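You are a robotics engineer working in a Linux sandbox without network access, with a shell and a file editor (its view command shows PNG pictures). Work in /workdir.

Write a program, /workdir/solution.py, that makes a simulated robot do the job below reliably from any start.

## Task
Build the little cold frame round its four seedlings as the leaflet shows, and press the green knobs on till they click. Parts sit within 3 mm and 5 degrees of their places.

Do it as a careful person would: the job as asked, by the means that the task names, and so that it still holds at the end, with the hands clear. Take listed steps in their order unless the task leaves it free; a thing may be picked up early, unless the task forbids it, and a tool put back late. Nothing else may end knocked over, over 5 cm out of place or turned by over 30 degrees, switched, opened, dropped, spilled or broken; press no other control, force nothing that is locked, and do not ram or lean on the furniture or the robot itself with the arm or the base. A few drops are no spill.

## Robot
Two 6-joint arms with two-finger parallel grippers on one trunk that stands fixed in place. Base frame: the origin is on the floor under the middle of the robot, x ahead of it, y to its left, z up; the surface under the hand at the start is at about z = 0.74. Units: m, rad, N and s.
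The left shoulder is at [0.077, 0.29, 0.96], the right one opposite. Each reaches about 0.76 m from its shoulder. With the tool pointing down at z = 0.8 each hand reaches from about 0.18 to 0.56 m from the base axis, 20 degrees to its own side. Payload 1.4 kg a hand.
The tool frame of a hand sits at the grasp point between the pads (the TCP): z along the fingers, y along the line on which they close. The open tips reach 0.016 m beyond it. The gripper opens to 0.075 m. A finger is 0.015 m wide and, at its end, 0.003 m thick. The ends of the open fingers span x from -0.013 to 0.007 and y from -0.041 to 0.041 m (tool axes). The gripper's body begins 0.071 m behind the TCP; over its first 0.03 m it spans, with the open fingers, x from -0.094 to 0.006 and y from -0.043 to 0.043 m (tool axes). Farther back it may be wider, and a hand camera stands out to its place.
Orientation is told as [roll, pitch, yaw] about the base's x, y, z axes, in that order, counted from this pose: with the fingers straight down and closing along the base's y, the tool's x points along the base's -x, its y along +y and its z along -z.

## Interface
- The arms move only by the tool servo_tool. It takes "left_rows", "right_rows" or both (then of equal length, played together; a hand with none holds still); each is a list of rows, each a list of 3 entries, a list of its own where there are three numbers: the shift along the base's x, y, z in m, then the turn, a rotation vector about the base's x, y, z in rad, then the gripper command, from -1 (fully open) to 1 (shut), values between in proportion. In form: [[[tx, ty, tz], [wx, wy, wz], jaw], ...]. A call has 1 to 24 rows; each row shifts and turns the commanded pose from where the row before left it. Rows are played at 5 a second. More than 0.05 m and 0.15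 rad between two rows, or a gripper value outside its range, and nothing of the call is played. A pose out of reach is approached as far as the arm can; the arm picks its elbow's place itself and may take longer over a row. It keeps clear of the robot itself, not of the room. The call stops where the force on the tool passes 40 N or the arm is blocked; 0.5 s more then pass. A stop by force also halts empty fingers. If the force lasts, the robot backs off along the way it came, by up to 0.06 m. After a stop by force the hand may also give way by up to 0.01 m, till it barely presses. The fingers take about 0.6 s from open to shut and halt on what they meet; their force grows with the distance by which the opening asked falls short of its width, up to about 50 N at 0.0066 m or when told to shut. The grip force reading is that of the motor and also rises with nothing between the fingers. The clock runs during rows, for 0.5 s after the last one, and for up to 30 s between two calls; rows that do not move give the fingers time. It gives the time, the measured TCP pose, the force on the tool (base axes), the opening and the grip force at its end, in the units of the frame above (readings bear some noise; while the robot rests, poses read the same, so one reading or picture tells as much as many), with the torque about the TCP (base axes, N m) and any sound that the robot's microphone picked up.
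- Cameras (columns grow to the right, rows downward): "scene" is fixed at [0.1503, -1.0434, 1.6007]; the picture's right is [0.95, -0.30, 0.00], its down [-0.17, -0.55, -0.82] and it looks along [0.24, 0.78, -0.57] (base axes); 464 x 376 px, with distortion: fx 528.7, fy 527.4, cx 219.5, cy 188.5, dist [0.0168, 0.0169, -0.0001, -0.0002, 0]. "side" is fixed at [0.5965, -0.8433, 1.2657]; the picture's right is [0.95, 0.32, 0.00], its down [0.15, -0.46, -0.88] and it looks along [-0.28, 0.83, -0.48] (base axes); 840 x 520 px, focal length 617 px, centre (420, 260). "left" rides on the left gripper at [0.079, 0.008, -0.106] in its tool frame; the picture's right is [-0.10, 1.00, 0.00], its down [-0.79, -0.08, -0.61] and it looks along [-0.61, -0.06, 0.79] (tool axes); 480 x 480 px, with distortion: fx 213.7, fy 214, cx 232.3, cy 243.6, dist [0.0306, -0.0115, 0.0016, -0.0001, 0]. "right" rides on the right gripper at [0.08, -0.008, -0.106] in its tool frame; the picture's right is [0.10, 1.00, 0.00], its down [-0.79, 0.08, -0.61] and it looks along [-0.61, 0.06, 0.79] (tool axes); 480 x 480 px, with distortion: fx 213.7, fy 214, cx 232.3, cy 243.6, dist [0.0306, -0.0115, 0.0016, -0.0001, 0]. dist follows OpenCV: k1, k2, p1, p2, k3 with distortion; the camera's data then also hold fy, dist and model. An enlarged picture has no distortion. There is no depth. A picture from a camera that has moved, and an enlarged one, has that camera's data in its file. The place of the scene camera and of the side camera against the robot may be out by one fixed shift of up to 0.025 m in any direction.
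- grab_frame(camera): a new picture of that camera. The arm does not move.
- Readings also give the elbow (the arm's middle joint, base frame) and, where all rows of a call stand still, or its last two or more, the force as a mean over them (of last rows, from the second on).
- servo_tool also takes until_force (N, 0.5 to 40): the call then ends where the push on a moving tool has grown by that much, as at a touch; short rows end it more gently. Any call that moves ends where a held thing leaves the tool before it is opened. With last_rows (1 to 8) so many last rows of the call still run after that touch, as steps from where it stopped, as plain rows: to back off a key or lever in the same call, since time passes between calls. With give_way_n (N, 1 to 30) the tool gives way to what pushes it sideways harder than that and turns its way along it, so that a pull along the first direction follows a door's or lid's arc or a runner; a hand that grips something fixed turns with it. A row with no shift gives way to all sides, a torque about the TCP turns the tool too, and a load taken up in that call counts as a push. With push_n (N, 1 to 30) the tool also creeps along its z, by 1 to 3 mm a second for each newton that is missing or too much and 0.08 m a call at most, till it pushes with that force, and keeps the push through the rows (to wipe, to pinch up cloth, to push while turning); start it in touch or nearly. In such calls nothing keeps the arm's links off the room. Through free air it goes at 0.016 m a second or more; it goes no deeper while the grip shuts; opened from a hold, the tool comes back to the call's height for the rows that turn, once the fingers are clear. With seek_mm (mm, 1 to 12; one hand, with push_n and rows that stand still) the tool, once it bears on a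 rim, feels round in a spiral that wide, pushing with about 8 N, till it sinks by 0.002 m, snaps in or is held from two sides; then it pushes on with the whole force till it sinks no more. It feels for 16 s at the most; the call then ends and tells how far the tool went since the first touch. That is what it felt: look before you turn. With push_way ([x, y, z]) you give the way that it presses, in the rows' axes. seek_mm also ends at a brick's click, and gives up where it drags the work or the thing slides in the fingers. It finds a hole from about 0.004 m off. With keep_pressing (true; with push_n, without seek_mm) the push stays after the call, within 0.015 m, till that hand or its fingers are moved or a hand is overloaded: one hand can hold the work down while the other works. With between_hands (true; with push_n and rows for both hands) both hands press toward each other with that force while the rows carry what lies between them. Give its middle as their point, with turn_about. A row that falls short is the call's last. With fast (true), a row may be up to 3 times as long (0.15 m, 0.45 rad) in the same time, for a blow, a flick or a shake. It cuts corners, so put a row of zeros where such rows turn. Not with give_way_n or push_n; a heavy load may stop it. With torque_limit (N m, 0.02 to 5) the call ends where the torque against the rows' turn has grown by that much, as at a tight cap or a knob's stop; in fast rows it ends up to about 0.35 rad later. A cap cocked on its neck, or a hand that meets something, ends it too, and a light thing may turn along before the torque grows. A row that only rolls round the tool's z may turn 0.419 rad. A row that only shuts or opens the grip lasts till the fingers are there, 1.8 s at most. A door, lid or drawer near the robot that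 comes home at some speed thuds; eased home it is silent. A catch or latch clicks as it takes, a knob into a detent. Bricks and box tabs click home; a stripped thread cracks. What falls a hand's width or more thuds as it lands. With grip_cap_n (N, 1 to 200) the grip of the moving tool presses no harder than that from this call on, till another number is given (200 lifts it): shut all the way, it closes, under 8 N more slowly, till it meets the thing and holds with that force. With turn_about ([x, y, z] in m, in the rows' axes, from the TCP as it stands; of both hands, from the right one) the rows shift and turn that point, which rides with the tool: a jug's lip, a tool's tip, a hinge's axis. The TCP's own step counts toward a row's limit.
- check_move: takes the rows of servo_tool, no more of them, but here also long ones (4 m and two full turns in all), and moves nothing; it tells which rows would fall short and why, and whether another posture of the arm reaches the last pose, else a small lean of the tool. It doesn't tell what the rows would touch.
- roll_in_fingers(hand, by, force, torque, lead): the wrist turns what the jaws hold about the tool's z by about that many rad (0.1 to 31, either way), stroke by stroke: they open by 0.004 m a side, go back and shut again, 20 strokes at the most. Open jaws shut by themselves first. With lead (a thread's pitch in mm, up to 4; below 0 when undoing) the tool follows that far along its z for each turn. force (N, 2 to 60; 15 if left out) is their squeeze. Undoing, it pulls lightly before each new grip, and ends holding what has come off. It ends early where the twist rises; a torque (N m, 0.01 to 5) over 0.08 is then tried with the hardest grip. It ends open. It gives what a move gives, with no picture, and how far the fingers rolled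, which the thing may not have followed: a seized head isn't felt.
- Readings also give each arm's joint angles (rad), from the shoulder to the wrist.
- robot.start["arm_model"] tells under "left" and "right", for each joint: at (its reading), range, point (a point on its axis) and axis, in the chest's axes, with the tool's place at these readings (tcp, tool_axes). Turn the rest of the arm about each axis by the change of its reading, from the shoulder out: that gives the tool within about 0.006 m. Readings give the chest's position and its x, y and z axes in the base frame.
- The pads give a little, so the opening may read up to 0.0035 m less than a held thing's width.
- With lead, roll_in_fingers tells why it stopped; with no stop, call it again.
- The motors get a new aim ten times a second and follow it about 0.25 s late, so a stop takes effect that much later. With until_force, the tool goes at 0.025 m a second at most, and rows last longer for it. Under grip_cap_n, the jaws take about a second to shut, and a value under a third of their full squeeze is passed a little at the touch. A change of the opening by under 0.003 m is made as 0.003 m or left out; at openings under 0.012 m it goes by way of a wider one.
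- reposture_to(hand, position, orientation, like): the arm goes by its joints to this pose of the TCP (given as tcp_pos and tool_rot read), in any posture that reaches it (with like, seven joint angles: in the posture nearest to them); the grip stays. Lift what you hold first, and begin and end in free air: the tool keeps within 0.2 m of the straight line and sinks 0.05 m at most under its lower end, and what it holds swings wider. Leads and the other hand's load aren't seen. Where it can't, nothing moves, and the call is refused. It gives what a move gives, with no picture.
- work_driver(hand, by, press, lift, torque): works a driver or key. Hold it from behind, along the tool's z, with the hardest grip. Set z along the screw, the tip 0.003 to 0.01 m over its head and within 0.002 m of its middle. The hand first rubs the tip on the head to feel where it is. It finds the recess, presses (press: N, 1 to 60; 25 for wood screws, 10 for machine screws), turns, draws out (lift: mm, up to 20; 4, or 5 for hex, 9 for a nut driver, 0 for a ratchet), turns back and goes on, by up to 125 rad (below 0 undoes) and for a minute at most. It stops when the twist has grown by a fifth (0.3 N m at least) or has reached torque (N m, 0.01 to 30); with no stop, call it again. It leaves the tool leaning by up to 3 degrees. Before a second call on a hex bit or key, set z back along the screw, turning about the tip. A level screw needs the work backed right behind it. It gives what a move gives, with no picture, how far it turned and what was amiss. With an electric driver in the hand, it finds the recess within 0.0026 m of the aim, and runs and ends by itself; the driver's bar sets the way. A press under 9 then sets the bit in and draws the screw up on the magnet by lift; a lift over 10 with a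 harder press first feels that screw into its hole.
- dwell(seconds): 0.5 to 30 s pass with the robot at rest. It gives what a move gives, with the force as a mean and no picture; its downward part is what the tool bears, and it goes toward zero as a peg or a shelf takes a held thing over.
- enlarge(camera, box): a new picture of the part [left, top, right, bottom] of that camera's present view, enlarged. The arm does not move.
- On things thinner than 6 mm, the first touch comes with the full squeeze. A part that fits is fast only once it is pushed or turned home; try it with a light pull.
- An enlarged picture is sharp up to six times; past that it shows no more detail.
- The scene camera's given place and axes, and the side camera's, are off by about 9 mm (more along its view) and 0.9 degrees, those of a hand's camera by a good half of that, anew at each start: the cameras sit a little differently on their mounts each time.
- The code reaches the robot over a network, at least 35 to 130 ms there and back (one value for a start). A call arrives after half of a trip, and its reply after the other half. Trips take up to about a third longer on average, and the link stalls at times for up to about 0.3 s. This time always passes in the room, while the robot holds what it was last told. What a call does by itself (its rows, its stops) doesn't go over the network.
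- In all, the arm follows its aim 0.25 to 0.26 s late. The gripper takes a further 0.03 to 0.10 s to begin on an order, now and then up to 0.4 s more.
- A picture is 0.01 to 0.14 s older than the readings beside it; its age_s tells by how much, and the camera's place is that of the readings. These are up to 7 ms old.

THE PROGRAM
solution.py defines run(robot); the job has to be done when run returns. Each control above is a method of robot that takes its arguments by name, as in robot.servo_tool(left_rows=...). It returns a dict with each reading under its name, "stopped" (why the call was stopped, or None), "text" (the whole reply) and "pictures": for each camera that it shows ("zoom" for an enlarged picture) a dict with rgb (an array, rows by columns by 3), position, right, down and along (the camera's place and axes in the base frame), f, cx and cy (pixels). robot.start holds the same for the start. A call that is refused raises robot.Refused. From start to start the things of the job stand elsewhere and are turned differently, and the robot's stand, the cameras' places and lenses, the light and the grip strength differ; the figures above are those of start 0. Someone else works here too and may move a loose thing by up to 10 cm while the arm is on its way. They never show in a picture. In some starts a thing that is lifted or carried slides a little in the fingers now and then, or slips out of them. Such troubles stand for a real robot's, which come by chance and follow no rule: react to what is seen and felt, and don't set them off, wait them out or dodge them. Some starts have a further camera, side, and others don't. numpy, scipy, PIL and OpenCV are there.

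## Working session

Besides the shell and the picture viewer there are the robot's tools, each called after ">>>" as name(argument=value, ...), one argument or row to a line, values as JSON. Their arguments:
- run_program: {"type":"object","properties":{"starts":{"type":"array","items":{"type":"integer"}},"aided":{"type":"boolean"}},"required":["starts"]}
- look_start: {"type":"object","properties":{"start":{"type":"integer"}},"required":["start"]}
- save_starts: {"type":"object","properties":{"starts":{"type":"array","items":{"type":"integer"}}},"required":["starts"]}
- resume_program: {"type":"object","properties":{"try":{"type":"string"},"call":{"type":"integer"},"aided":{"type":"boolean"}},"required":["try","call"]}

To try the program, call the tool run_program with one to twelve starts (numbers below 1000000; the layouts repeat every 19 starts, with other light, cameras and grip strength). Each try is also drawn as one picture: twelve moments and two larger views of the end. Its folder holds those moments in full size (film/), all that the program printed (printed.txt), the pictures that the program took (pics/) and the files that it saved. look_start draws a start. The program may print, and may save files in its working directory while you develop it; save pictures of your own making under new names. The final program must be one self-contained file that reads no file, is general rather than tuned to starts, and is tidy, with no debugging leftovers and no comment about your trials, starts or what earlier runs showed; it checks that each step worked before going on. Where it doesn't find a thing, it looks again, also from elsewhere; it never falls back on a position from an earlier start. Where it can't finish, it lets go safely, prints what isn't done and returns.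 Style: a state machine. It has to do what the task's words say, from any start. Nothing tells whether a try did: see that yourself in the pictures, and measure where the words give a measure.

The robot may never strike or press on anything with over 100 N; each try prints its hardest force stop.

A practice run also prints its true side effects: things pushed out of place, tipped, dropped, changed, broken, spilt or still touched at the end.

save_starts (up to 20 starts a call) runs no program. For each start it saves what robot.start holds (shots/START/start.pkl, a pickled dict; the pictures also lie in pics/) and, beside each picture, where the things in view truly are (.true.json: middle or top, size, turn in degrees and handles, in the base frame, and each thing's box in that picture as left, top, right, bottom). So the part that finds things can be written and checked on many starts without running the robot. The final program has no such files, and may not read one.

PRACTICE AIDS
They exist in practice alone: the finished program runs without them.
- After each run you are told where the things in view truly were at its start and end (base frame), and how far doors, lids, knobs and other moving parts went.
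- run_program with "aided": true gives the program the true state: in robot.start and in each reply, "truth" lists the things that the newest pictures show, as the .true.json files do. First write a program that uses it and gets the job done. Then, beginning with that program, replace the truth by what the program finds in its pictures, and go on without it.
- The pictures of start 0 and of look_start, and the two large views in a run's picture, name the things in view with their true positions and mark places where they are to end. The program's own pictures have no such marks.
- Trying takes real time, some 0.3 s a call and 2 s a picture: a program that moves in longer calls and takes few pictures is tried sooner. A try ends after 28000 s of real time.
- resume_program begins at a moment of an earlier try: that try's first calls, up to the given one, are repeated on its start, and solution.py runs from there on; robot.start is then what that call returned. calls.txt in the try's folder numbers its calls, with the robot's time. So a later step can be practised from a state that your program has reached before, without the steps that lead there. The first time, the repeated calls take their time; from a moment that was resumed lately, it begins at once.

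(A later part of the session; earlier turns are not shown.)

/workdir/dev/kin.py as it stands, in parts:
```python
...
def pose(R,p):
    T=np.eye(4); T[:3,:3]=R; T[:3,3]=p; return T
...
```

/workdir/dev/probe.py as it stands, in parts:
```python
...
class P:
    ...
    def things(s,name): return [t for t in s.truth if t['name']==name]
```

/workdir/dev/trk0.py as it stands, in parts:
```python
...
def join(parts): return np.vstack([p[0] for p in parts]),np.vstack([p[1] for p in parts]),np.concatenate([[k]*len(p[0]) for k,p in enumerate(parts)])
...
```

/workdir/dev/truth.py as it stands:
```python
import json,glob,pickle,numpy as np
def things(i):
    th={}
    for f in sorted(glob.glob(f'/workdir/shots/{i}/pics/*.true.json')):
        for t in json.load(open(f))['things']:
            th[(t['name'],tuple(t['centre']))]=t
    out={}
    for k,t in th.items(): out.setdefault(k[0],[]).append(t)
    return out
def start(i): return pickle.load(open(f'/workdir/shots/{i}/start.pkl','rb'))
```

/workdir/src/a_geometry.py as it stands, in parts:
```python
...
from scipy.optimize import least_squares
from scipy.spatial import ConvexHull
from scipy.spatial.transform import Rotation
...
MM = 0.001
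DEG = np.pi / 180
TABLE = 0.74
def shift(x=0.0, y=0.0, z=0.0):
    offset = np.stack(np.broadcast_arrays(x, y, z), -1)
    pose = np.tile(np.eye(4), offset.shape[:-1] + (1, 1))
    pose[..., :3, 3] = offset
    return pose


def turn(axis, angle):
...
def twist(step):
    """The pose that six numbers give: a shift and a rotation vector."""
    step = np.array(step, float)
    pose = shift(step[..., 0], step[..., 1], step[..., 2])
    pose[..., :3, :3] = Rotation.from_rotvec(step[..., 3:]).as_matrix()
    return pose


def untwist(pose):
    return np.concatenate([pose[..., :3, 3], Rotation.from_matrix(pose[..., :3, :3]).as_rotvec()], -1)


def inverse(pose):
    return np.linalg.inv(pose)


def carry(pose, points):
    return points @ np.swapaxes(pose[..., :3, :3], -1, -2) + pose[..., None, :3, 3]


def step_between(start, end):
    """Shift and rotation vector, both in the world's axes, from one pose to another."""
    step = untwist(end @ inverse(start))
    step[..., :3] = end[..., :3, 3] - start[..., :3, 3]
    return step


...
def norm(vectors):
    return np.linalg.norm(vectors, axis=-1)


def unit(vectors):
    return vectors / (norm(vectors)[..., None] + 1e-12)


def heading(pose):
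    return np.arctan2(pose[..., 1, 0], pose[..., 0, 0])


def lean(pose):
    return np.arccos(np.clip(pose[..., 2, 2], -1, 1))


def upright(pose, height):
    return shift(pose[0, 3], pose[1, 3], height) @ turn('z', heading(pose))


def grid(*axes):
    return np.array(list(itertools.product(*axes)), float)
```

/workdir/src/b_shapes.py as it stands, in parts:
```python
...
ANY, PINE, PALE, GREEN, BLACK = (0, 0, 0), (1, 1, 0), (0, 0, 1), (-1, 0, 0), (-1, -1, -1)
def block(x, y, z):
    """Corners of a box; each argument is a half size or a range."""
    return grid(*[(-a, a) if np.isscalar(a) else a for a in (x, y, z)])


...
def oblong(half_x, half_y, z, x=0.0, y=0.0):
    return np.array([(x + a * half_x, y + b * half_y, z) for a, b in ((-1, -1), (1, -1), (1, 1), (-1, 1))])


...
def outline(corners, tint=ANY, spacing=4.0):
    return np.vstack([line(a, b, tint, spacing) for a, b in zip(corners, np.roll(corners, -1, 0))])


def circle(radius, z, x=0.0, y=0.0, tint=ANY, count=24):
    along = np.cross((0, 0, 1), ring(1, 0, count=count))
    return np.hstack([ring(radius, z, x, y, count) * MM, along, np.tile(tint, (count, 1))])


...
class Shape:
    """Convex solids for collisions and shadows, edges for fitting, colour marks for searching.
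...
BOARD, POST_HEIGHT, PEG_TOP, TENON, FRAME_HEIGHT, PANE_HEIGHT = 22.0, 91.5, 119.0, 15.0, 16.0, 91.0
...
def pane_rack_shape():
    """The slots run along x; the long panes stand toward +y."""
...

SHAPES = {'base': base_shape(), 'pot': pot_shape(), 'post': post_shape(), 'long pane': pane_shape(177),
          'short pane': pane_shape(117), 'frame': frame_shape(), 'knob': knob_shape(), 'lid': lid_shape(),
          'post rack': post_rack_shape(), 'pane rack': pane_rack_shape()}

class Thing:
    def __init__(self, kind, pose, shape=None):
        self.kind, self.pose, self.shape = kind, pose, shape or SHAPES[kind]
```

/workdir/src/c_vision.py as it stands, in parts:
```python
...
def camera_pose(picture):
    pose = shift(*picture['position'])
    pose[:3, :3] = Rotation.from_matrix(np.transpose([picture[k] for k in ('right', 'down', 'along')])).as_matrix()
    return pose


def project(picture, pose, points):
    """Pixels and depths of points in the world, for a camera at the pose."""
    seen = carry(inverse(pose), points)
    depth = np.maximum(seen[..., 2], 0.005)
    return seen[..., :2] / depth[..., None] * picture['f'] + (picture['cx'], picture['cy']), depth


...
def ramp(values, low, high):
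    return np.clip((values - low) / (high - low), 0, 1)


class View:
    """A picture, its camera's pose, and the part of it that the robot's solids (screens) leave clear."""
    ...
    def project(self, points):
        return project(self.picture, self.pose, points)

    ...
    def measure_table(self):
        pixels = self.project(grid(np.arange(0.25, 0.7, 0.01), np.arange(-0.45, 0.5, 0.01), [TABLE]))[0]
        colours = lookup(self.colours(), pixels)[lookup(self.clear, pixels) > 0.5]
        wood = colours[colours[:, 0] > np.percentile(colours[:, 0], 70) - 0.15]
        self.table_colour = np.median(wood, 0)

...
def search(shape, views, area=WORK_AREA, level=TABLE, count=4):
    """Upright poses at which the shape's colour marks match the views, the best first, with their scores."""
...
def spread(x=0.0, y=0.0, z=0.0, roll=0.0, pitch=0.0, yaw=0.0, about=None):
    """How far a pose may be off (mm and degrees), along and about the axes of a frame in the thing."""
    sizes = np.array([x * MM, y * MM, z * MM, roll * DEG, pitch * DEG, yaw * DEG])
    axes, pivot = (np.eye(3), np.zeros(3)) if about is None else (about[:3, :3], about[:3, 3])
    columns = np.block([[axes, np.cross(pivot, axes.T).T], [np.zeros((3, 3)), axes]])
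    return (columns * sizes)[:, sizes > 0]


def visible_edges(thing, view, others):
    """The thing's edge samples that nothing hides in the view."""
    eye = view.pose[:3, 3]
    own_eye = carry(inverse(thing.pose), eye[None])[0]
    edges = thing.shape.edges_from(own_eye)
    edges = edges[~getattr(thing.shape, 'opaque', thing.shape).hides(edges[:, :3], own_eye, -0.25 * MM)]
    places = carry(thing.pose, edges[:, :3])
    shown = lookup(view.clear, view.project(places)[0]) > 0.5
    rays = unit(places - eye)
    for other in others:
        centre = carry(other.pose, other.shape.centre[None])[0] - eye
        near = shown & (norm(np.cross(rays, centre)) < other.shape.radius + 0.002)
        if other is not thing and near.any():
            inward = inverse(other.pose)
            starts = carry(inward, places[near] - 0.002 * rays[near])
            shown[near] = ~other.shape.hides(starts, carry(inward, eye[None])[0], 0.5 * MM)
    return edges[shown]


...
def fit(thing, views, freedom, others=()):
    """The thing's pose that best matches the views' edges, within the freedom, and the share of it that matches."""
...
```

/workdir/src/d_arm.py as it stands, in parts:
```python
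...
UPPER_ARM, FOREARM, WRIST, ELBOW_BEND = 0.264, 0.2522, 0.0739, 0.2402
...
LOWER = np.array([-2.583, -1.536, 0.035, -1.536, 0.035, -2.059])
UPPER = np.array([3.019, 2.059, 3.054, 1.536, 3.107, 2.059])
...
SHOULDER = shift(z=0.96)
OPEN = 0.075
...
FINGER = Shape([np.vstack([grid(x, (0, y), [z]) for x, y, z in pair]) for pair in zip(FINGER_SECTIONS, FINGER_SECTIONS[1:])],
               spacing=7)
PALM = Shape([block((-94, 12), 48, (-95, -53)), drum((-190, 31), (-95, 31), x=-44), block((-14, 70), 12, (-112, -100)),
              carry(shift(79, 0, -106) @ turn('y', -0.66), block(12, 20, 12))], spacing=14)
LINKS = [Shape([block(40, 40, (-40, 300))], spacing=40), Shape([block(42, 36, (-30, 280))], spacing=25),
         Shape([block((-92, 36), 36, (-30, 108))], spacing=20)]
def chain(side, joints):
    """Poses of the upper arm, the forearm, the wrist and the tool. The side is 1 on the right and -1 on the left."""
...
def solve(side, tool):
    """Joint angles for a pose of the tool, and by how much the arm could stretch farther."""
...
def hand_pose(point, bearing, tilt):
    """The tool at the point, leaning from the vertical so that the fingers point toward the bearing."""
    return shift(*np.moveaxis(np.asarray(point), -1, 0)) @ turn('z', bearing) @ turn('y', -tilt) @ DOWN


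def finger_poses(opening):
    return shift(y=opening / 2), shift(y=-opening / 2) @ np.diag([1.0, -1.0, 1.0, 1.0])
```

View /workdir/view/a.png

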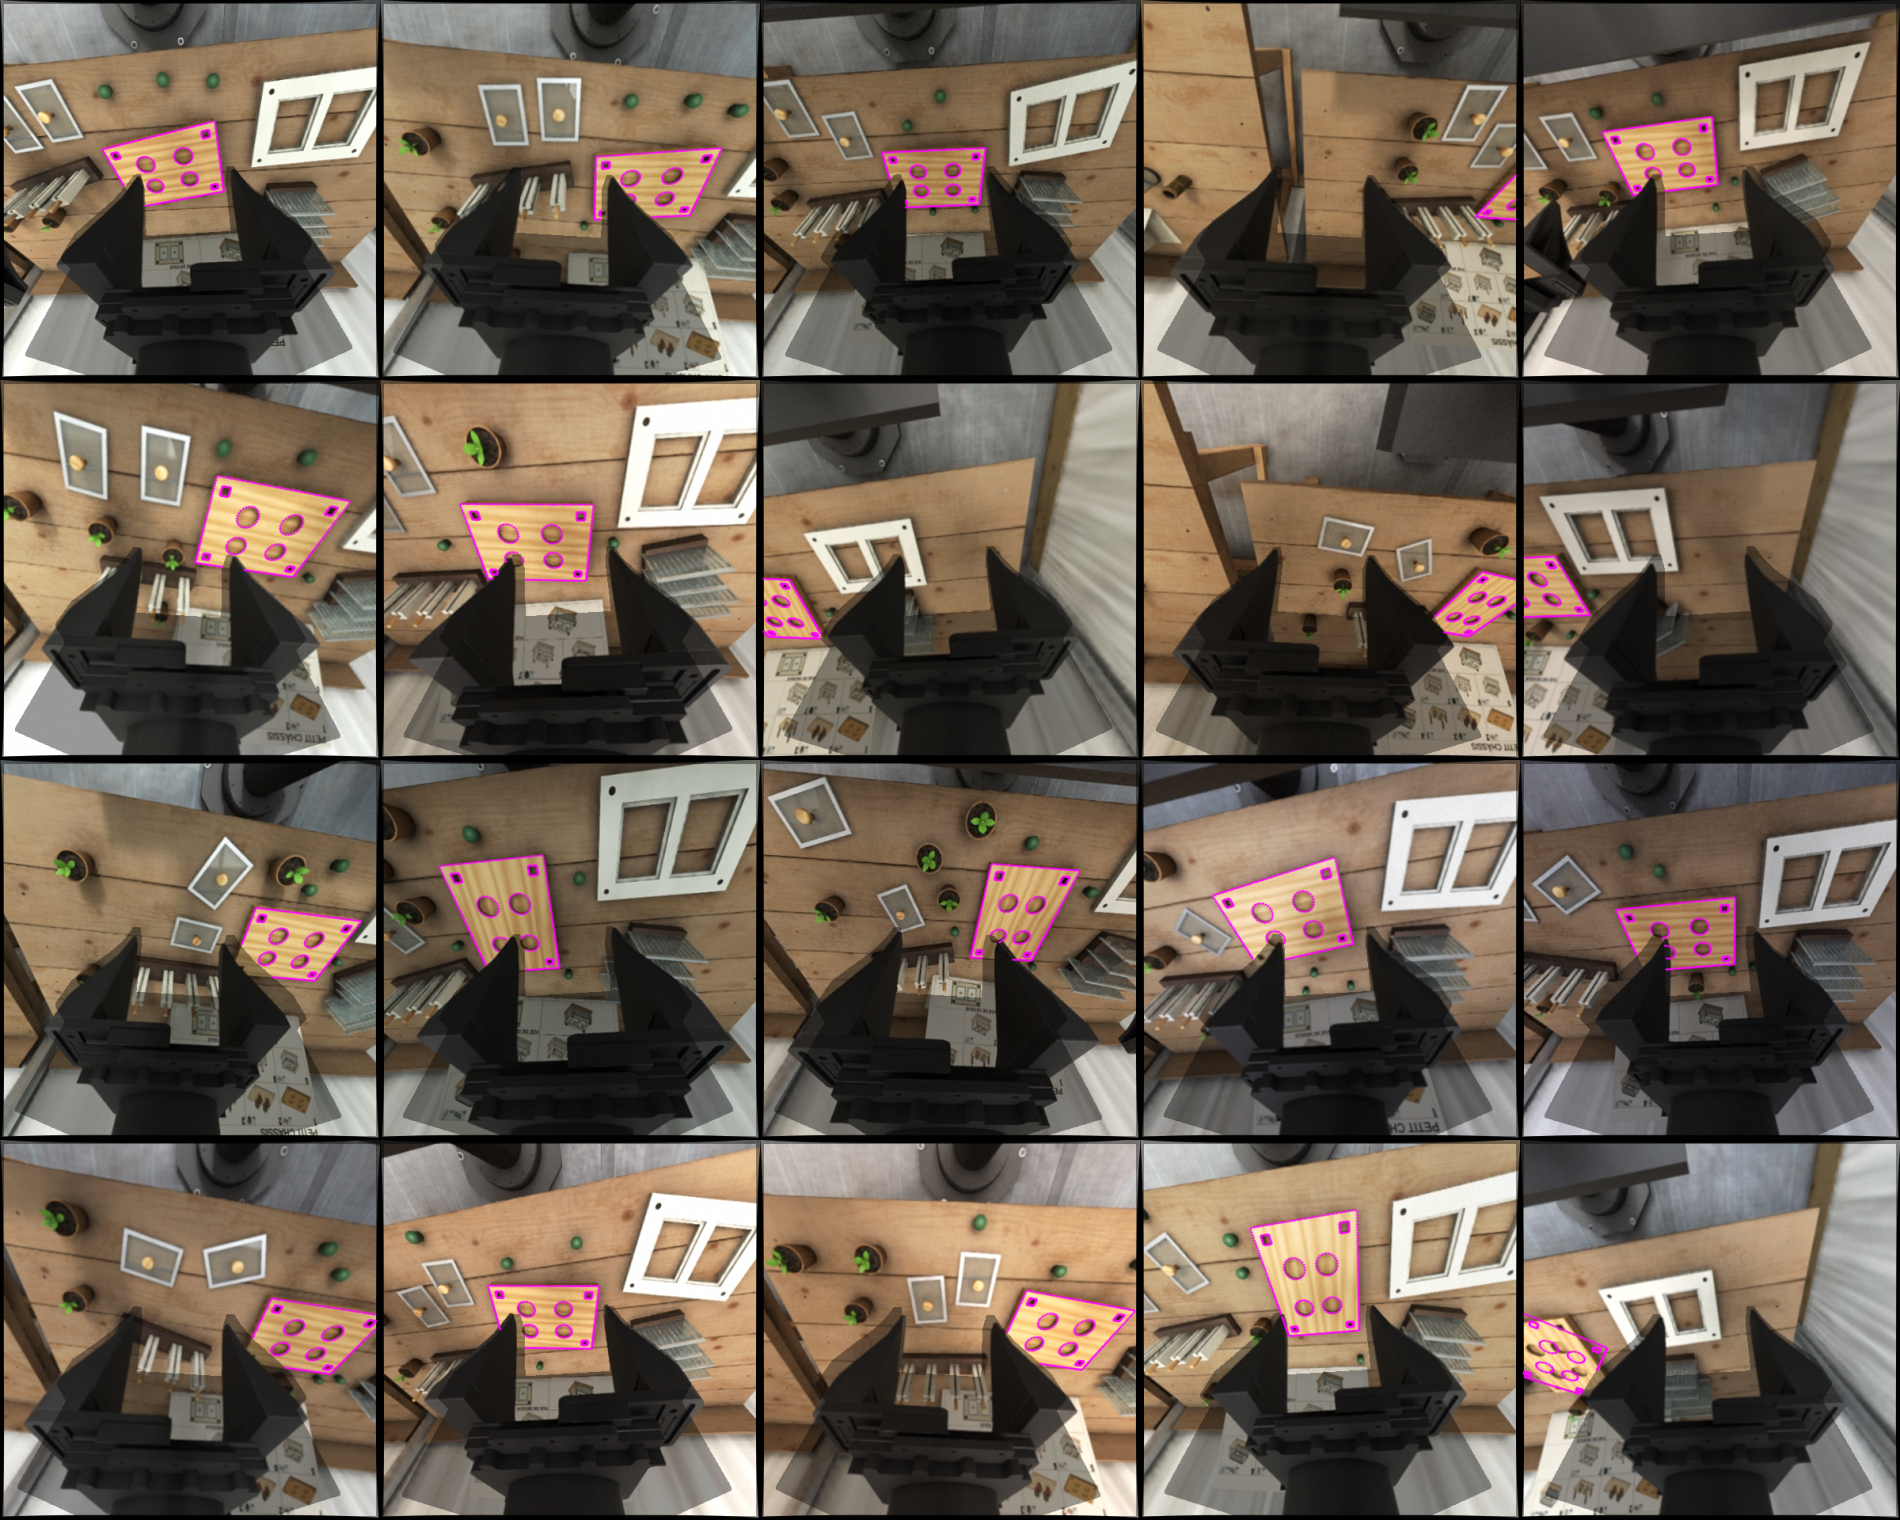

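```bash
cd /workdir/dev; python -c "
from truth import *; import cv2
ims=[start(i)['pictures']['side']['rgb'] for i in (2,13,0,1)]
cv2.imwrite('/workdir/view/a.png',np.vstack([np.hstack(ims[:2]),np.hstack(ims[2:])])[...,::-1])"
```

```text
(no output)
```

View /workdir/view/a.png

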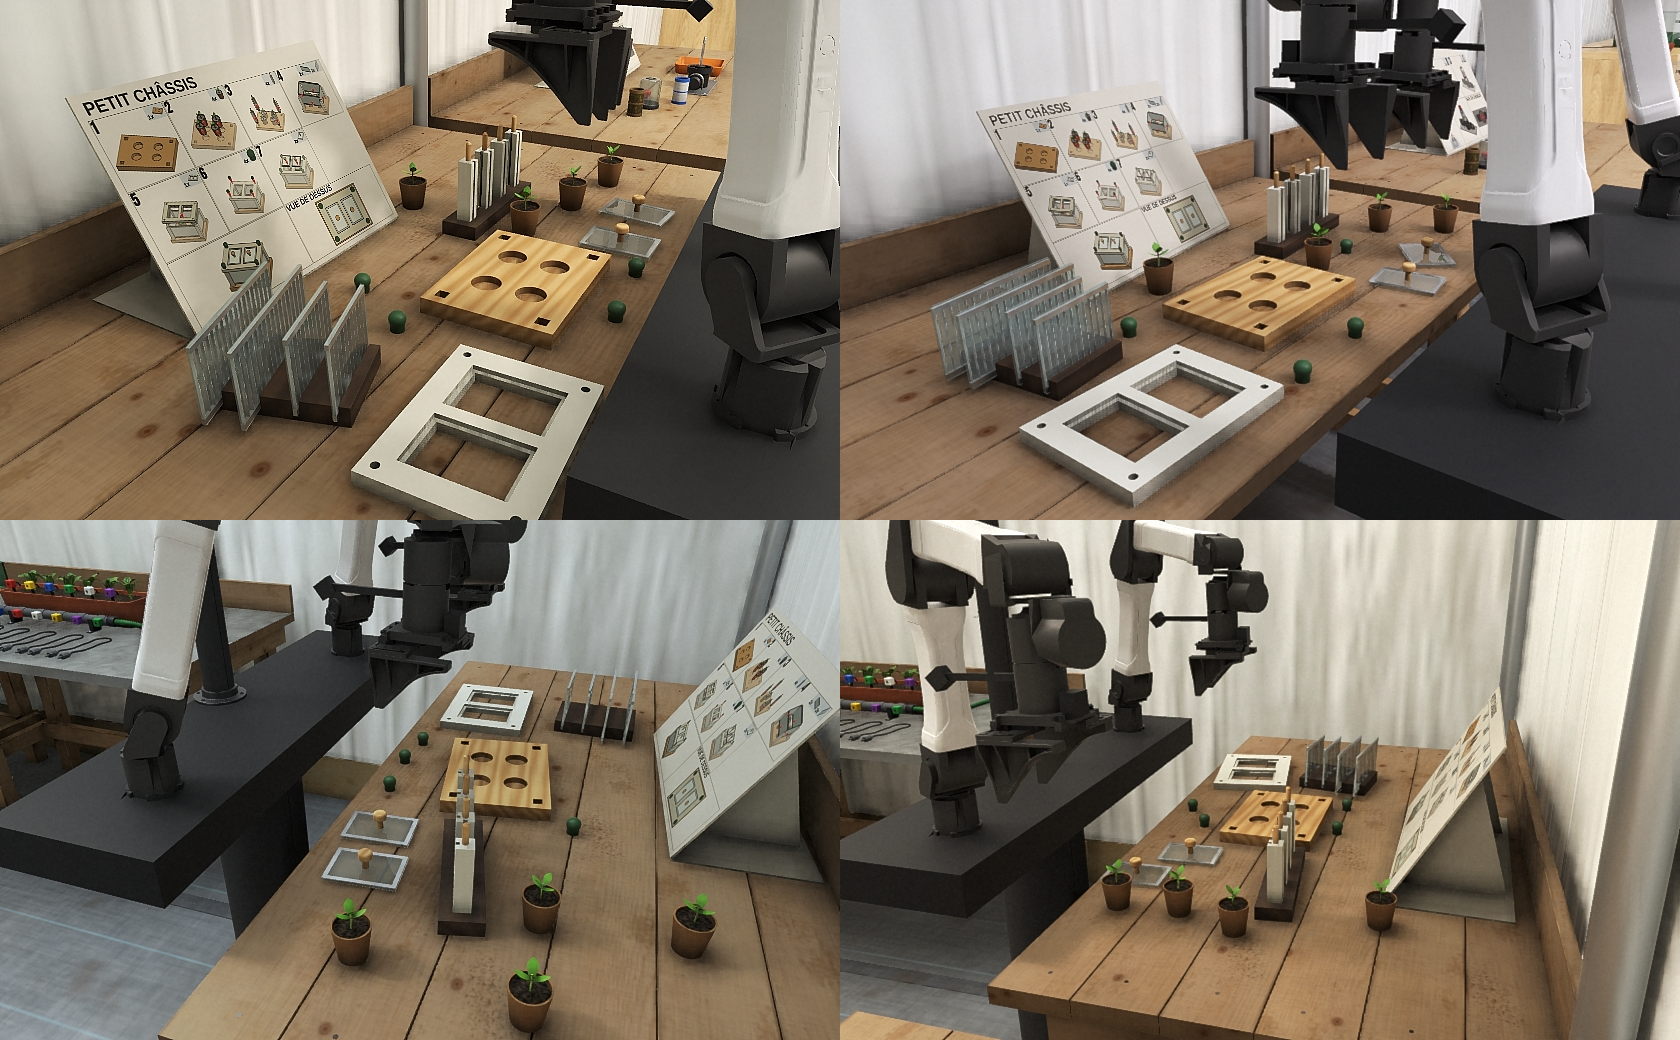

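```bash
cd /workdir/dev; cat > m_leaf.py <<'E'
from t_base import *
def reg(i):
    d=start(i); p=d['pictures']['side']; b=things(i)['frame base'][0]; B=shift(*(np.array(b['centre'])+[0,0,.011]))@turn('z',b['yaw']*DEG)
    v=View(p,camera_pose(p)); t=Thing('base',B); P,sh=fit(t,[v],spread(15,15,15,1,1,1)); v.pose=B@inverse(P)@v.pose; print(i,'share',sh); return v
def back(v,u,z):
    r=v.pose[:3,:3]@[(u[0]-v.picture['cx'])/v.picture['f'],(u[1]-v.picture['cy'])/v.picture['f'],1]; return v.pose[:3,3]+r*(z-v.pose[2,3])/r[2]
V={i:reg(i) for i in (2,13,0,1)}
obs={2:[((-1,1),(66,98)),((1,1),(315,40)),((1,0),(398,216))],13:[((-1,1),(975-840,112)),((1,1),(1167-840,80)),((1,0),(1228-840,228))],0:[((1,0),(670,860-520)),((-1,0),(654,738-520)),((-1,1),(781,610-520))],1:[((1,0),(1388-840,892-520)),((1,1),(1506-840,748-520)),((-1,1),(1499-840,688-520))]}
def f(x):
    w,h,t=x[:3]; r=[]
    for k,(i,o) in enumerate(obs.items()):
        P=shift(x[3+3*k],x[4+3*k],.741)@turn('z',x[5+3*k])
        for (a,b),u in o: r.append(V[i].project(carry(P,np.array([[b*h*np.sin(t),-a*w/2,b*h*np.cos(t)]])))[0][0]-u)
    return np.concatenate(r)
s=least_squares(f,[.42,.3,.5]+[.7,0,0]*4); print(s.x[:3]*[1000,1000,57.3],s.x[3:].reshape(-1,3)*[1000,1000,57.3],s.fun)
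for z in(.89,.9): print('platform',z,back(V[0],(158,862-520),z),back(V[0],(318,629-520),z),back(V[13],(1335-840,432),z),back(V[1],(1194-840,716-520),z),back(V[1],(975-840,862-520),z))
print('table',back(V[1],(988-840,985-520),.74),back(V[1],(1250-840,736-520),.74),back(V[0],(468,661-520),.74),'stand',back(V[1],(1516-840,921-520),.74))
E
python m_leaf.py
```

```text
2 share 0.9910797153867756
13 share 0.9399829627075347
0 share 0.9301545221571568
1 share 0.8771525818761916
[413.09 297.44  30.43] [[636.67  92.38  -5.61]
 [744.37  13.18   2.08]
 [702.15 126.55   1.81]
 [693.25  85.57  -1.59]] [ 0.65 -1.    0.31  2.93 -1.25  0.61 -1.17 -1.1  -2.27  2.71  3.84 -2.73 -0.02  0.01  2.19 -0.05 -1.88  1.37 -0.8   2.27  0.31 -3.25  0.54 -1.1 ]
platform 0.89 [ 0.2  -0.46  0.89] [-0.02  0.34  0.89] [0.14 0.47 0.89] [0.21 0.33 0.89] [ 0.2  -0.45  0.89]
platform 0.9 [ 0.21 -0.47  0.9 ] [-0.   0.3  0.9] [0.13 0.49 0.9 ] [0.22 0.29 0.9 ] [ 0.21 -0.47  0.9 ]
table [ 0.22 -0.49  0.74] [0.23 0.72 0.74] [0.23 0.68 0.74] stand [ 0.88 -0.15  0.74]
```

```bash
cd /workdir/dev; cat >> m_leaf.py <<'E'
np.set_printoptions(precision=3)
for z in(.85,.86,.87): print('platform',z,back(V[0],(158,862-520),z),back(V[0],(318,629-520),z),back(V[13],(1335-840,432),z),back(V[1],(1194-840,716-520),z),back(V[1],(975-840,862-520),z), back(V[0],(220,700-520),z))
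E
python m_leaf.py | tail -3
```

```text
platform 0.85 [ 0.155 -0.42   0.85 ] [-0.087  0.467  0.85 ] [0.17  0.423 0.85 ] [0.154 0.482 0.85 ] [ 0.143 -0.378  0.85 ] [-0.049  0.004  0.85 ]
platform 0.86 [ 0.166 -0.431  0.86 ] [-0.07   0.435  0.86 ] [0.163 0.436 0.86 ] [0.168 0.444 0.86 ] [ 0.157 -0.395  0.86 ] [-0.033 -0.017  0.86 ]
platform 0.87 [ 0.177 -0.441  0.87 ] [-0.054  0.402  0.87 ] [0.156 0.449 0.87 ] [0.182 0.406 0.87 ] [ 0.172 -0.413  0.87 ] [-0.017 -0.038  0.87 ]
```

```bash
cd /workdir/src && python - <<'E'
s=open('b_shapes.py').read()
s=s.replace('''SHAPES = {''','''def leaflet_shape():
    """The origin is in the middle of the lower edge; the sheet leans back toward +x."""
    def on_sheet(points):
        return carry(turn('y', -60 * DEG), np.array(points, float))

    sheet = on_sheet(oblong(148, 208, 0, x=148))
    marks = [('pale', 1, on_sheet(grid((20, 60, 130), (-195, -100, 0, 100, 195), [0]))),
             ('pale', -0.5, grid((-25, -10), (-180, -90, 0, 90, 180), [0])),
             ('pale', -0.3, on_sheet(grid((10, 30), (-235, 235), [0])))]
    return Shape([np.vstack([sheet, oblong(90, 208, 0, x=90)])], [outline(sheet, ANY, 10)], marks=marks,
                 symmetry=2 * np.pi, spacing=60)


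SHAPES = {''').replace("'pane rack': pane_rack_shape()}","'pane rack': pane_rack_shape(), 'leaflet': leaflet_shape()}")
s=s.replace('''        self.kind, self.pose, self.shape = kind, pose, shape or SHAPES[kind]
''','''        self.kind, self.pose, self.shape = kind, pose, shape or SHAPES[kind]

    def middle(self):
        return carry(self.pose, self.shape.centre[None])[0]

    def corners(self):
        return carry(self.pose, np.vstack(self.shape.solids))


def clearance(points, things, enough=0.03):
    """For each row of points its least distance from the table and the things, exact up to enough."""
    least = np.minimum(points[..., 2].min(-1) - TABLE, enough)
    for thing in things:
        corners = thing.corners()
        rows, columns = np.nonzero(points[..., 2] < corners[:, 2].max() + enough)
        low = points[rows, columns]
        near = ((low > corners.min(0) - enough) & (low < corners.max(0) + enough)).all(1)
        if near.any():
            np.minimum.at(least, rows[near], thing.shape.distance(carry(inverse(thing.pose), low[near])))
    return least
''')
open('b_shapes.py','w').write(s)
s=open('c_vision.py').read()
s=s.replace("centre = carry(other.pose, other.shape.centre[None])[0] - eye","centre = other.middle() - eye")
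open('c_vision.py','w').write(s)
s=open('a_geometry.py').read()
s=s.replace("from scipy.spatial import ConvexHull","from scipy.sparse.csgraph import dijkstra\nfrom scipy.spatial import ConvexHull")
open('a_geometry.py','w').write(s)
E
cat >> d_arm.py <<'E'


STAND = Thing('stand', np.eye(4), Shape([block((-170, 167), 440, (810, 862)), block((-75, 0), 40, (860, 1600)),
                                         block((10, 110), (250, 350), (860, 1000)),
                                         block((10, 110), (-350, -250), (860, 1000))], spacing=200))

# What the readings leave out: joint offsets, the joints' give under the hand's weight, the seat of the
# camera, and the seat of the arm.
OFFSETS, GIVE, CAMERA_SEAT, ARM_SEAT = slice(0, 6), slice(6, 10), slice(10, 16), slice(16, 19)
ERROR_SIZES = np.array([0.035] * 6 + [0.03] * 4 + [0.005] * 3 + [0.008] * 3 + [0.006, 0.01, 0.01])


def levers(side, joints):
    """How far the hand's weight hangs out from each of the four joints that bear it."""
    upper, fore, wrist, tool = chain(side, joints)
    weight = (tool @ shift(-0.04, 0, -0.1))[..., :3, 3]
    pivots = [(upper, 1), (fore, 1), (wrist, 1), (wrist @ shift(z=WRIST), 0)]
    return np.stack([np.cross(pose[..., :3, axis], weight - pose[..., :3, 3])[..., 2] * (-1 if axis else -side)
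                     for pose, axis in pivots], -1)


class Arm:
    """One arm. Joints and poses are the true ones, as far as the calibration knows, unless named as read."""

    def __init__(self, robot, name):
        self.robot, self.name, self.side = robot, name, 1 if name == 'right' else -1
        self.reading, self.errors = robot.start, np.zeros(len(ERROR_SIZES))
        self.lens = {key: robot.start['pictures'][name][key] for key in ('f', 'cx', 'cy')}
        self.size = robot.start['pictures'][name]['rgb'].shape[0]
        self.command = chain(self.side, self.read_joints())[3]
        self.given_mount = inverse(self.command) @ camera_pose(robot.start['pictures'][name])
        self.opening, self.table_colour = self.read('width'), None
        self.held, self.hold = None, None
        self.postures = self.sample_postures()

    def read(self, key):
        return self.reading[f'{self.name}_{key}']

    def read_joints(self):
        return np.delete(self.read('joint angles'), 2)

    def bend(self, joints, errors):
        sag = levers(self.side, joints) * errors[GIVE]
        return errors[OFFSETS] + np.insert(sag, [0, 4], 0, axis=-1)

    @staticmethod
    def seat(errors):
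        return SHOULDER @ twist([0, 0, *errors[ARM_SEAT], 0]) @ inverse(SHOULDER)

    def camera_at(self, read_joints, errors):
        tool = self.seat(errors) @ chain(self.side, read_joints + self.bend(read_joints, errors))[3]
        return tool @ self.given_mount @ twist(errors[CAMERA_SEAT])

    @property
    def joints(self):
        return self.read_joints() + self.bend(self.read_joints(), self.errors)

    @property
    def mount(self):
        return self.given_mount @ twist(self.errors[CAMERA_SEAT])

    @property
    def tool(self):
        return self.frames(self.joints)[3]

    def frames(self, joints):
        return [self.seat(self.errors) @ pose for pose in chain(self.side, joints)]

    def as_read(self, joints):
        return joints - self.bend(joints - self.errors[OFFSETS], self.errors)

    def slack(self, joints):
        """The least angle left to a joint's stop or to the stretched elbow."""
        aim = self.as_read(joints)
        return np.minimum(np.minimum(aim - LOWER, UPPER - aim).min(-1), aim[..., 2] - ELBOW_BEND - 0.08)

    def posture(self, tool):
        """Joints for a pose of the tool, and their slack, which is below 0 where the pose is out of reach."""
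        joints, spare = solve(self.side, inverse(self.seat(self.errors)) @ tool)
        return joints, np.where(spare > 0, self.slack(joints), spare - 0.1)

    def sample_postures(self):
        """A stock of postures over the table to choose viewpoints from."""
        draw = np.random.default_rng(0).uniform((-1.2, 0.18, 0.83, -2.1, -0.3, -0.6), (1.4, 0.6, 1.16, 2.1, 0.9, 0.6), (40000, 6))
        swing, radius, height, bearing, tilt, sway = draw.T
        swing = swing * self.side
        points = np.stack([0.06 + radius * np.cos(swing), radius * np.sin(swing) - 0.3 * self.side, height], 1)
        joints, slack = self.posture(hand_pose(points, swing + bearing, tilt) @ turn('x', sway))
        return joints[(slack > 0.12) & (points[:, 0] > 0.22) & (abs(points[:, 1]) < 0.5)]

    def parts(self, joints=None, opening=None):
        """The fingers, the palm and the links, as things."""
        *links, tool = self.frames(self.joints if joints is None else joints)
        fingers = finger_poses(max(self.read('width'), 0) if opening is None else opening)
        return ([Thing('finger', tool @ pose, FINGER) for pose in fingers] + [Thing('palm', tool, PALM)]
                + [Thing('link', pose, shape) for pose, shape in zip(links, LINKS)])

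    def skin(self, joints, opening=None, load=None):
        """Points on the hand, the wrist, the forearm and the load (a shape and its pose in the hand)."""
        parts = self.parts(joints, opening)
        points = [carry(part.pose, part.shape.skin) for part in parts[:3] + parts[4:]]
        if load is not None:
            points.append(carry(parts[2].pose @ load[1], load[0].skin))
        return np.concatenate(points, -2)

    @property
    def load(self):
        return (self.held.shape, self.hold) if self.held else None

    def call(self, control, **arguments):
        self.reading = getattr(self.robot, control)(**arguments)
        if self.held:
            self.held.pose = self.tool @ self.hold
        return self.reading

    def play(self, aims, speed=1.0, **options):
        """Leads the commanded pose through the aims. Tells why the arm stopped, if it did."""
        jaw = float(np.clip(1 - 2 * self.opening / OPEN, -1, 1))
        rows = []
        for aim in aims:
            step = step_between(self.command, aim)
            count = int(max(norm(step[:3]) / 0.049, norm(step[3:]) / 0.147) / speed) + 1
            rows += [[(step[:3] / count).tolist(), (step[3:] / count).tolist(), jaw]] * count
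            self.command = aim
        for first in range(0, len(rows), 24):
            stop = self.call('servo_tool', **{f'{self.name}_rows': rows[first:first + 24]}, **options)['stopped']
            if stop:
                self.command = chain(self.side, self.read_joints())[3]
                return stop
        return None

    def swing_to(self, joints, speed=1.0):
        """A straight move of the joints."""
        start, end = solve(self.side, self.command)[0], self.as_read(joints)
        poses = chain(self.side, np.linspace(start, end, 200))[3]
        steps = step_between(poses[:-1], poses[1:])
        rows = np.cumsum(np.maximum(norm(steps[:, :3]) / 0.044, norm(steps[:, 3:]) / 0.132)) / speed
        cuts = np.searchsorted(rows, np.linspace(0, rows[-1], int(rows[-1]) + 2)[1:-1])
        return self.play([*poses[cuts + 1], poses[-1]], speed)

    def grip(self, opening, **options):
        self.opening = opening
        self.play([self.command], **options)

    def room(self, joints, obstacles):
        points = self.skin(joints, load=self.load)
        return clearance(points, obstacles)

    def route(self, goal, obstacles, margin=0.015):
        """The shortest chain of straight joint moves to the goal that keeps clear, or None."""
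        ends, weights = np.stack([self.joints, goal]), np.array([3, 3, 2, 1.3, 1, 0.7])
        tight = self.room(ends, obstacles)

        def clear(path):
            away = norm(self.frames(path)[3][:, None, :3, 3] - self.frames(ends)[3][:, :3, 3])
            needed = np.minimum((tight - 0.002 + 0.15 * away).min(1), margin)
            level = self.held is None or lean(self.frames(path)[3] @ self.hold) < max(25 * DEG, lean(self.held.pose) + 0.1)
            return (self.room(path, obstacles) >= needed) & level

        def passable(start, end):
            count = int(norm((end - start) * weights) / 0.1) + 3
            path = np.linspace(start, end, count)
            return all(clear(path[k::4]).all() for k in (2, 0, 1, 3) if k < count)

        if passable(*ends):
            return [goal]
        random = np.random.default_rng(0)
        for scatter in (0.06, 0.15, 0.3):
            blend = random.uniform(-0.3, 1.3, (150, 1)).clip(0, 1)
            nodes = ends[0] + blend * (ends[1] - ends[0]) + random.normal(0, scatter, (150, 6)) / weights * 2
            nodes[:, 1:3] -= random.uniform(0, 0.25 + scatter, (150, 2)) * (1, 0.5)
            nodes = nodes[self.slack(nodes) > 0.02]
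            nodes = np.vstack([ends, nodes[clear(nodes)][:60]])
            lengths, checked = norm((nodes[:, None] - nodes) * weights) + 0.5, {(0, 1): False}
            lengths[0, 1] = np.inf
            while len(checked) < 150:
                before = dijkstra(lengths, indices=0, return_predecessors=True)[1]
                order = [1]
                while order[0] > 0:
                    order.insert(0, before[order[0]])
                if order[0] < 0:
                    break
                for leg in zip(order, order[1:]):
                    if leg not in checked:
                        checked[leg] = passable(*nodes[list(leg)])
                    if not checked[leg]:
                        lengths[leg] = np.inf
                        break
                else:
                    return list(nodes[order[1:]])
        return None
E
cat > e_bench.py <<'E'
from d_arm import *

# ----------------------------------------------------------------------------
# The bench: both arms, the things on the table, and ways to look at them.
# ----------------------------------------------------------------------------

PARKED = np.array([-0.5, 0.0, 1.55, 1.4, np.pi / 2, -0.5])
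UNSEEN = Thing('unseen', np.eye(4), Shape([block((170, 900), 800, (740, 890)),
                                           np.vstack([block((520, 900), 800, [740] * 2), block((670, 900), 800, [1000] * 2)])],
                                          spacing=400))


class Trouble(Exception):
    """A step did not work."""


def camera_doubt(thing, view, size=1.0):
    """The freedom that an error of the arm's pose leaves to a thing that its camera sees."""
    return size * spread(1.5, 1.5, 1.5, 0.3, 0.3, 0.3, about=inverse(thing.pose) @ view.pose)


class Bench:
    def __init__(self, robot):
        self.arms = [Arm(robot, 'left'), Arm(robot, 'right')]
        self.things = [UNSEEN]
        self.base = None

    def other(self, arm):
        return self.arms[arm is self.arms[0]]

    def obstacles(self, arm):
        return [thing for thing in self.things if thing is not arm.held] + [STAND] + self.other(arm).parts()

    def travel(self, arm, joints):
        legs = arm.route(joints, self.obstacles(arm))
        if legs is None:
            raise Trouble(f'the {arm.name} arm finds no clear way')
        for leg in legs:
            stop = arm.swing_to(leg)
            if stop:
                raise Trouble(f'the {arm.name} arm was stopped on its way: {stop}')

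    def park(self, arm):
        if abs(arm.joints - PARKED).max() > 0.15:
            self.travel(arm, PARKED)

    def look(self, arm, points=None, margin=12):
        """A view from the arm's camera, enlarged to the points."""
        pose, low, high = arm.tool @ arm.mount, np.zeros(2), np.full(2, float(arm.size))
        if points is not None:
            pixels = project(arm.lens, pose, points)[0].clip(0, arm.size)
            half = np.clip(np.ptp(pixels, axis=0).max() / 2 + margin, 50, arm.size / 2)
            middle = np.clip((pixels.min(0) + pixels.max(0)) / 2, half, arm.size - half)
            low, high = middle - half, middle + half
        picture = arm.robot.enlarge(camera=arm.name, box=[int(v) for v in (*low, *high)])['pictures']['zoom']
        parts = arm.parts()[:3] + self.other(arm).parts()
        screens = [carry(part.pose, solid) for part in parts for solid in part.shape.solids[:2 if part is parts[2] else None]]
        view = View(picture, pose, screens, arm.table_colour)
        if points is None:
            view.measure_table()
            arm.table_colour = view.table_colour
        return view

    def in_sight(self, arm, postures, points):
        """For each posture and point: whether the camera has it clear of the fingers, and how far away it is."""
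        cameras = arm.frames(postures)[3] @ arm.mount
        pixels = project(arm.lens, cameras, points)[0] / arm.size
        limit = np.clip(0.42 + 0.9 * (abs(pixels[..., 0] - 0.5) - 0.15), 0.42, 0.6)
        shown = (abs(pixels[..., 0] - 0.5) < 0.46) & (pixels[..., 1] > 0.04) & (pixels[..., 1] < limit)
        return shown, norm(points - cameras[:, None, :3, 3])

    def first_clear(self, arm, postures, costs):
        """The cheapest of the postures in which the arm has room."""
        order = np.argsort(costs)[:np.isfinite(costs).sum()]
        for first in range(0, min(len(order), 1500), 20):
            batch = order[first:first + 20]
            roomy = batch[arm.room(postures[batch], self.obstacles(arm)) > 0.025]
            if len(roomy):
                return roomy[0]
        return None

    def cover(self, arm, points, count):
        """Postures that together show the points from near by, each from several places."""
        postures = arm.postures[:4000]
        shown, distance = self.in_sight(arm, postures, points)
        worth, need = shown * ramp(distance, 0.7, 0.4), np.ones(len(points))
        eyes, chosen = (arm.frames(postures)[3] @ arm.mount)[:, :3, 3], []
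        for _ in range(count):
            fresh = np.all([norm(eyes - eyes[k]) > 0.1 for k in chosen], axis=0)
            chosen.append(self.first_clear(arm, postures, -(worth @ need) * fresh))
            need *= 1 - 0.6 * worth[chosen[-1]]
        return postures[chosen]

    def tour(self, arm, postures):
        """Takes the arm to each of the postures, always to the nearest one next."""
        left = list(postures)
        while left:
            self.travel(arm, left.pop(int(np.argmin(norm(np.array(left) - arm.joints)))))
            yield

    def sight_base(self, view):
        """The base's pose as a view from an arm that is not yet calibrated has it, or None."""
        for pose, _ in search(SHAPES['base'], [view], level=TABLE + BOARD * MM, count=2):
            ray = unit((inverse(pose) @ view.pose)[:3, 3])
            freedom = np.c_[spread(6, 6, 6, 3, 3, 3), np.r_[0.025 * ray, 0, 0, 0]]
            pose, share = fit(Thing('base', pose), [view], freedom)
            if share > 0.7:
                return pose
        return None

    def varied_postures(self, arm, count):
        """Postures that show the whole base and differ as much as they can."""
        shown, distance = self.in_sight(arm, arm.postures, self.base.corners())
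        postures = arm.postures[shown.all(1) & (distance.mean(1) < 0.45)]
        apart, chosen = norm(postures - postures.mean(0)), []
        for _ in range(count):
            chosen.append(postures[self.first_clear(arm, postures, -apart)])
            apart = np.min([norm((postures - joints) * (2, 2, 2, 2, 2, 0.7)) for joints in chosen], axis=0)
        return chosen

    def calibrate(self, sightings):
        """Finds the arms' errors and the base's place from (arm, read joints, base in the camera). Gives the misfits."""
        def unpack(values):
            errors = dict(zip(self.arms, values[3:].reshape(2, -1) * ERROR_SIZES))
            return shift(*values[:2], TABLE + BOARD * MM) @ turn('z', values[2]), errors

        def misfits(values):
            base, errors = unpack(values)
            poses = [arm.camera_at(joints, errors[arm]) @ seen for arm, joints, seen in sightings]
            return untwist(inverse(base) @ np.array(poses)) / ([0.8 * MM] * 3 + [0.15 * DEG] * 3)

        start = np.r_[self.base.pose[:2, 3], heading(self.base.pose), np.ravel([arm.errors / ERROR_SIZES for arm in self.arms])]
        values = least_squares(lambda v: np.r_[misfits(v).ravel(), v[3:]], start, loss='soft_l1', f_scale=2.5, x_scale='jac').x
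        self.base.pose, errors = unpack(values)
        for arm in self.arms:
            arm.errors = errors[arm]
        return misfits(values)
E
cat > ../dev/suffix.py <<'E'


# ---- development harness ----
import os, pickle, time, sys, builtins
np.set_printoptions(precision=2, suppress=True, linewidth=170)


class Recorder:
    def __init__(self, robot):
        self.r, self.start, self.Refused, self.n = robot, robot.start, robot.Refused, 0
        self.truth = robot.start.get('truth')
        self.file = open('log.pkl', 'wb')
        pickle.dump(('start', {}, dict(robot.start)), self.file)

    def __getattr__(self, name):
        def call(**kw):
            reply = getattr(self.r, name)(**kw)
            self.n += 1
            self.clock = reply.get('clock', getattr(self, 'clock', 0))
            pickle.dump((name, kw, dict(reply)), self.file)
            self.file.flush()
            return reply
        return call


def overlay(view, things, others=(), scale=1):
    im = cv2.resize((view.rgb * (0.7 + 0.3 * view.clear[..., None])).astype(np.uint8), None, fx=scale, fy=scale, interpolation=cv2.INTER_CUBIC)
    for t in things:
        e = visible_edges(t, view, [o for o in others if o.kind != t.kind or norm(o.pose[:3, 3] - t.pose[:3, 3]) > .012])
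        if len(e):
            for p in view.project(carry(t.pose, e[:, :3]))[0]:
                cv2.circle(im, tuple(np.clip((p + .5) * scale * 8 - 4, -1e5, 1e5).astype(int)), 5, (255, 0, 255), -1, cv2.LINE_AA, 3)
    return im
E
cat > ../dev/build.py <<'E'
import glob,re,sys
src=''.join(re.sub(r'^from [a-z]_\w+ import \*\n','\n',open(f).read()) for f in sorted(glob.glob('/workdir/src/[a-z]_*.py')))
for extra in sys.argv[1:]: src+=open(f'/workdir/dev/{extra}.py').read()
open('/workdir/solution.py','w').write(src); compile(src,'solution.py','exec'); print(src.count('\n'),'lines')
E
cat > ../dev/x_survey.py <<'E'


def run(robot):
    robot = Recorder(robot); t0 = time.time()
    b = Bench(robot); data = dict(survey=[], cal=[], fing=[], moves=[], close=[])
    call = Arm.call
    def logged(arm, control, **kw):
        before = arm.read_joints(); r = call(arm, control, **kw)
        if len(kw[arm.name + '_rows']) < 24: data['moves'].append((arm.name, solve(arm.side, arm.command)[0], before, arm.read_joints(), r['stopped']))
        return r
    Arm.call = logged
    for arm in b.arms: b.park(arm)
    sightings = []
    for arm in b.arms:
        arm.grip(0.0)
        ys = np.arange(-0.1, 0.6, 0.04) * -arm.side
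        for _ in b.tour(arm, b.cover(arm, grid(np.arange(0.24, 0.8, 0.04), ys, [TABLE]), 4)):
            v = b.look(arm); pose = b.sight_base(v)
            if pose is not None and b.base is None: b.base = Thing('base', upright(pose, .762))
            data['survey'].append((arm.name, arm.read_joints(), v.picture, v.clear > 0.5))
        arm.grip(OPEN)
        for _ in b.tour(arm, b.varied_postures(arm, 7)):
            v = b.look(arm, b.base.corners(), 25); pose = b.sight_base(v)
            if pose is None: print('no base'); continue
            if abs(untwist(inverse(b.base.pose) @ pose)[5]) > 1.5: pose = pose @ turn('z', np.pi)
            pose, sh = fit(Thing('base', pose), [v], spread(5, 5, 5, 2, 2, 2))
            sightings.append((arm, arm.read_joints(), inverse(v.pose) @ pose)); data['cal'].append((arm.name, arm.read_joints(), v.picture, sightings[-1][2], sh))
            if len(sightings) % 7 in (2, 0): m = b.calibrate(sightings)
        for w in (OPEN, 0.03, 0):
            if w < OPEN: arm.grip(w)
            v = b.look(arm, carry(arm.tool, block((-10, 7), 42, (-15, 16)) * MM))
            data['fing'].append((arm.name, arm.read('width'), v.picture))
        b.park(arm)
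    m = b.calibrate(sightings)
    print('rms', np.sqrt((m ** 2).mean(0)))
    data.update(errors={a.name: a.errors for a in b.arms}, base=b.base.pose, mount={a.name: a.given_mount for a in b.arms})
    pickle.dump(data, open('data.pkl', 'wb')); print('real', time.time() - t0, 'clock', robot.clock, 'cpu', time.process_time(), t0)
E
cd ../dev; python build.py suffix x_survey; cat > t_plan.py <<'E'
import sys,time; sys.path.insert(0,'/workdir/src')
from e_bench import *
from truth import *
np.set_printoptions(precision=2,suppress=True,linewidth=170)
class R: start=start(0)
t=time.time(); b=Bench(R); print(time.time()-t,[len(a.postures) for a in b.arms],len(FINGER.skin),len(PALM.skin),[len(l.skin) for l in LINKS])
b.base=Thing('base',shift(.434,.069,.762)@turn('z',1.5))
print(levers(1,PARKED),levers(-1,PARKED+[0,0,0,0,.5,0]),levers(1,PARKED+[0,0,0,0,.5,0]))
for arm in b.arms:
    print(arm.frames(PARKED)[3][:3,3], arm.route(PARKED,b.obstacles(arm)),time.time()-t)
    P=b.cover(arm, grid(np.arange(0.24, 0.8, 0.04), np.arange(-0.1, 0.6, 0.04) * -arm.side, [TABLE]), 4); print(P,(arm.frames(P)[3]@arm.mount)[:,:3,3],time.time()-t)
    P=np.array(b.varied_postures(arm,7)); print(P,time.time()-t)
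E
python t_plan.py
```

```text
991 lines
0.20775461196899414 [10330, 10330] 460 396 [82, 162, 212]
[ 0.27  0.27  0.02 -0.  ] [ 0.27  0.27  0.02 -0.03] [ 0.27  0.27  0.02 -0.03]
[0.29 0.45 1.05] [array([-0.5 ,  0.  ,  1.55,  1.4 ,  1.57, -0.5 ])] 0.23168420791625977
[[-0.24  0.02  2.04  0.52  1.1  -0.41]
 [ 0.06 -0.25  2.12  1.    1.41  0.15]
 [ 0.25  0.52  1.14  1.07  1.65  0.31]
 [-0.08  0.42  1.27  1.32  1.81 -1.8 ]] [[0.3  0.38 0.97]
 [0.18 0.27 1.04]
 [0.39 0.19 1.05]
 [0.48 0.46 1.13]] 0.49907350540161133
[[-0.19  0.3   1.75  1.35  0.72 -1.34]
 [ 1.14 -0.25  2.17  0.92  2.41  0.93]
 [-0.08 -0.8   2.58  0.6   1.06 -0.75]
 [ 0.62  0.21  1.39  1.07  1.64 -1.1 ]
 [ 0.34 -0.33  2.05  0.9   1.68  0.5 ]
 [ 0.91  0.11  1.6   1.4   2.11  1.27]
 [-0.24 -0.1   2.21  0.61  0.74 -1.23]] 0.7098290920257568
[ 0.29 -0.45  1.05] [array([-0.5 ,  0.  ,  1.55,  1.4 ,  1.57, -0.5 ])] 0.7325477600097656
[[-0.21 -0.56  2.58  0.36  1.17 -0.43]
 [-0.69 -0.37  2.17  1.19  1.09 -0.81]
 [ 0.38  0.27  1.62  0.69  1.81  0.29]
 [ 0.78  0.07  1.76  1.23  1.94  0.92]] [[ 0.2  -0.36  0.94]
 [ 0.12 -0.42  1.03]
 [ 0.35 -0.17  1.01]
 [ 0.17 -0.1   1.05]] 0.9101715087890625
[[ 0.21  0.74  1.01  1.29  0.79 -1.67]
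 [ 1.15 -0.29  2.36  0.34  2.15  0.17]
 [ 0.35  0.05  1.86  0.72  1.23 -0.08]
 [ 0.89  0.2   1.56  1.18  1.99  0.72]
 [ 0.46  0.74  0.92  1.14  1.09  1.02]
 [ 0.81 -0.16  2.16  0.58  1.51 -1.82]
 [ 0.16  0.41  1.55  0.79  0.76 -1.58]] 1.0641896724700928
```

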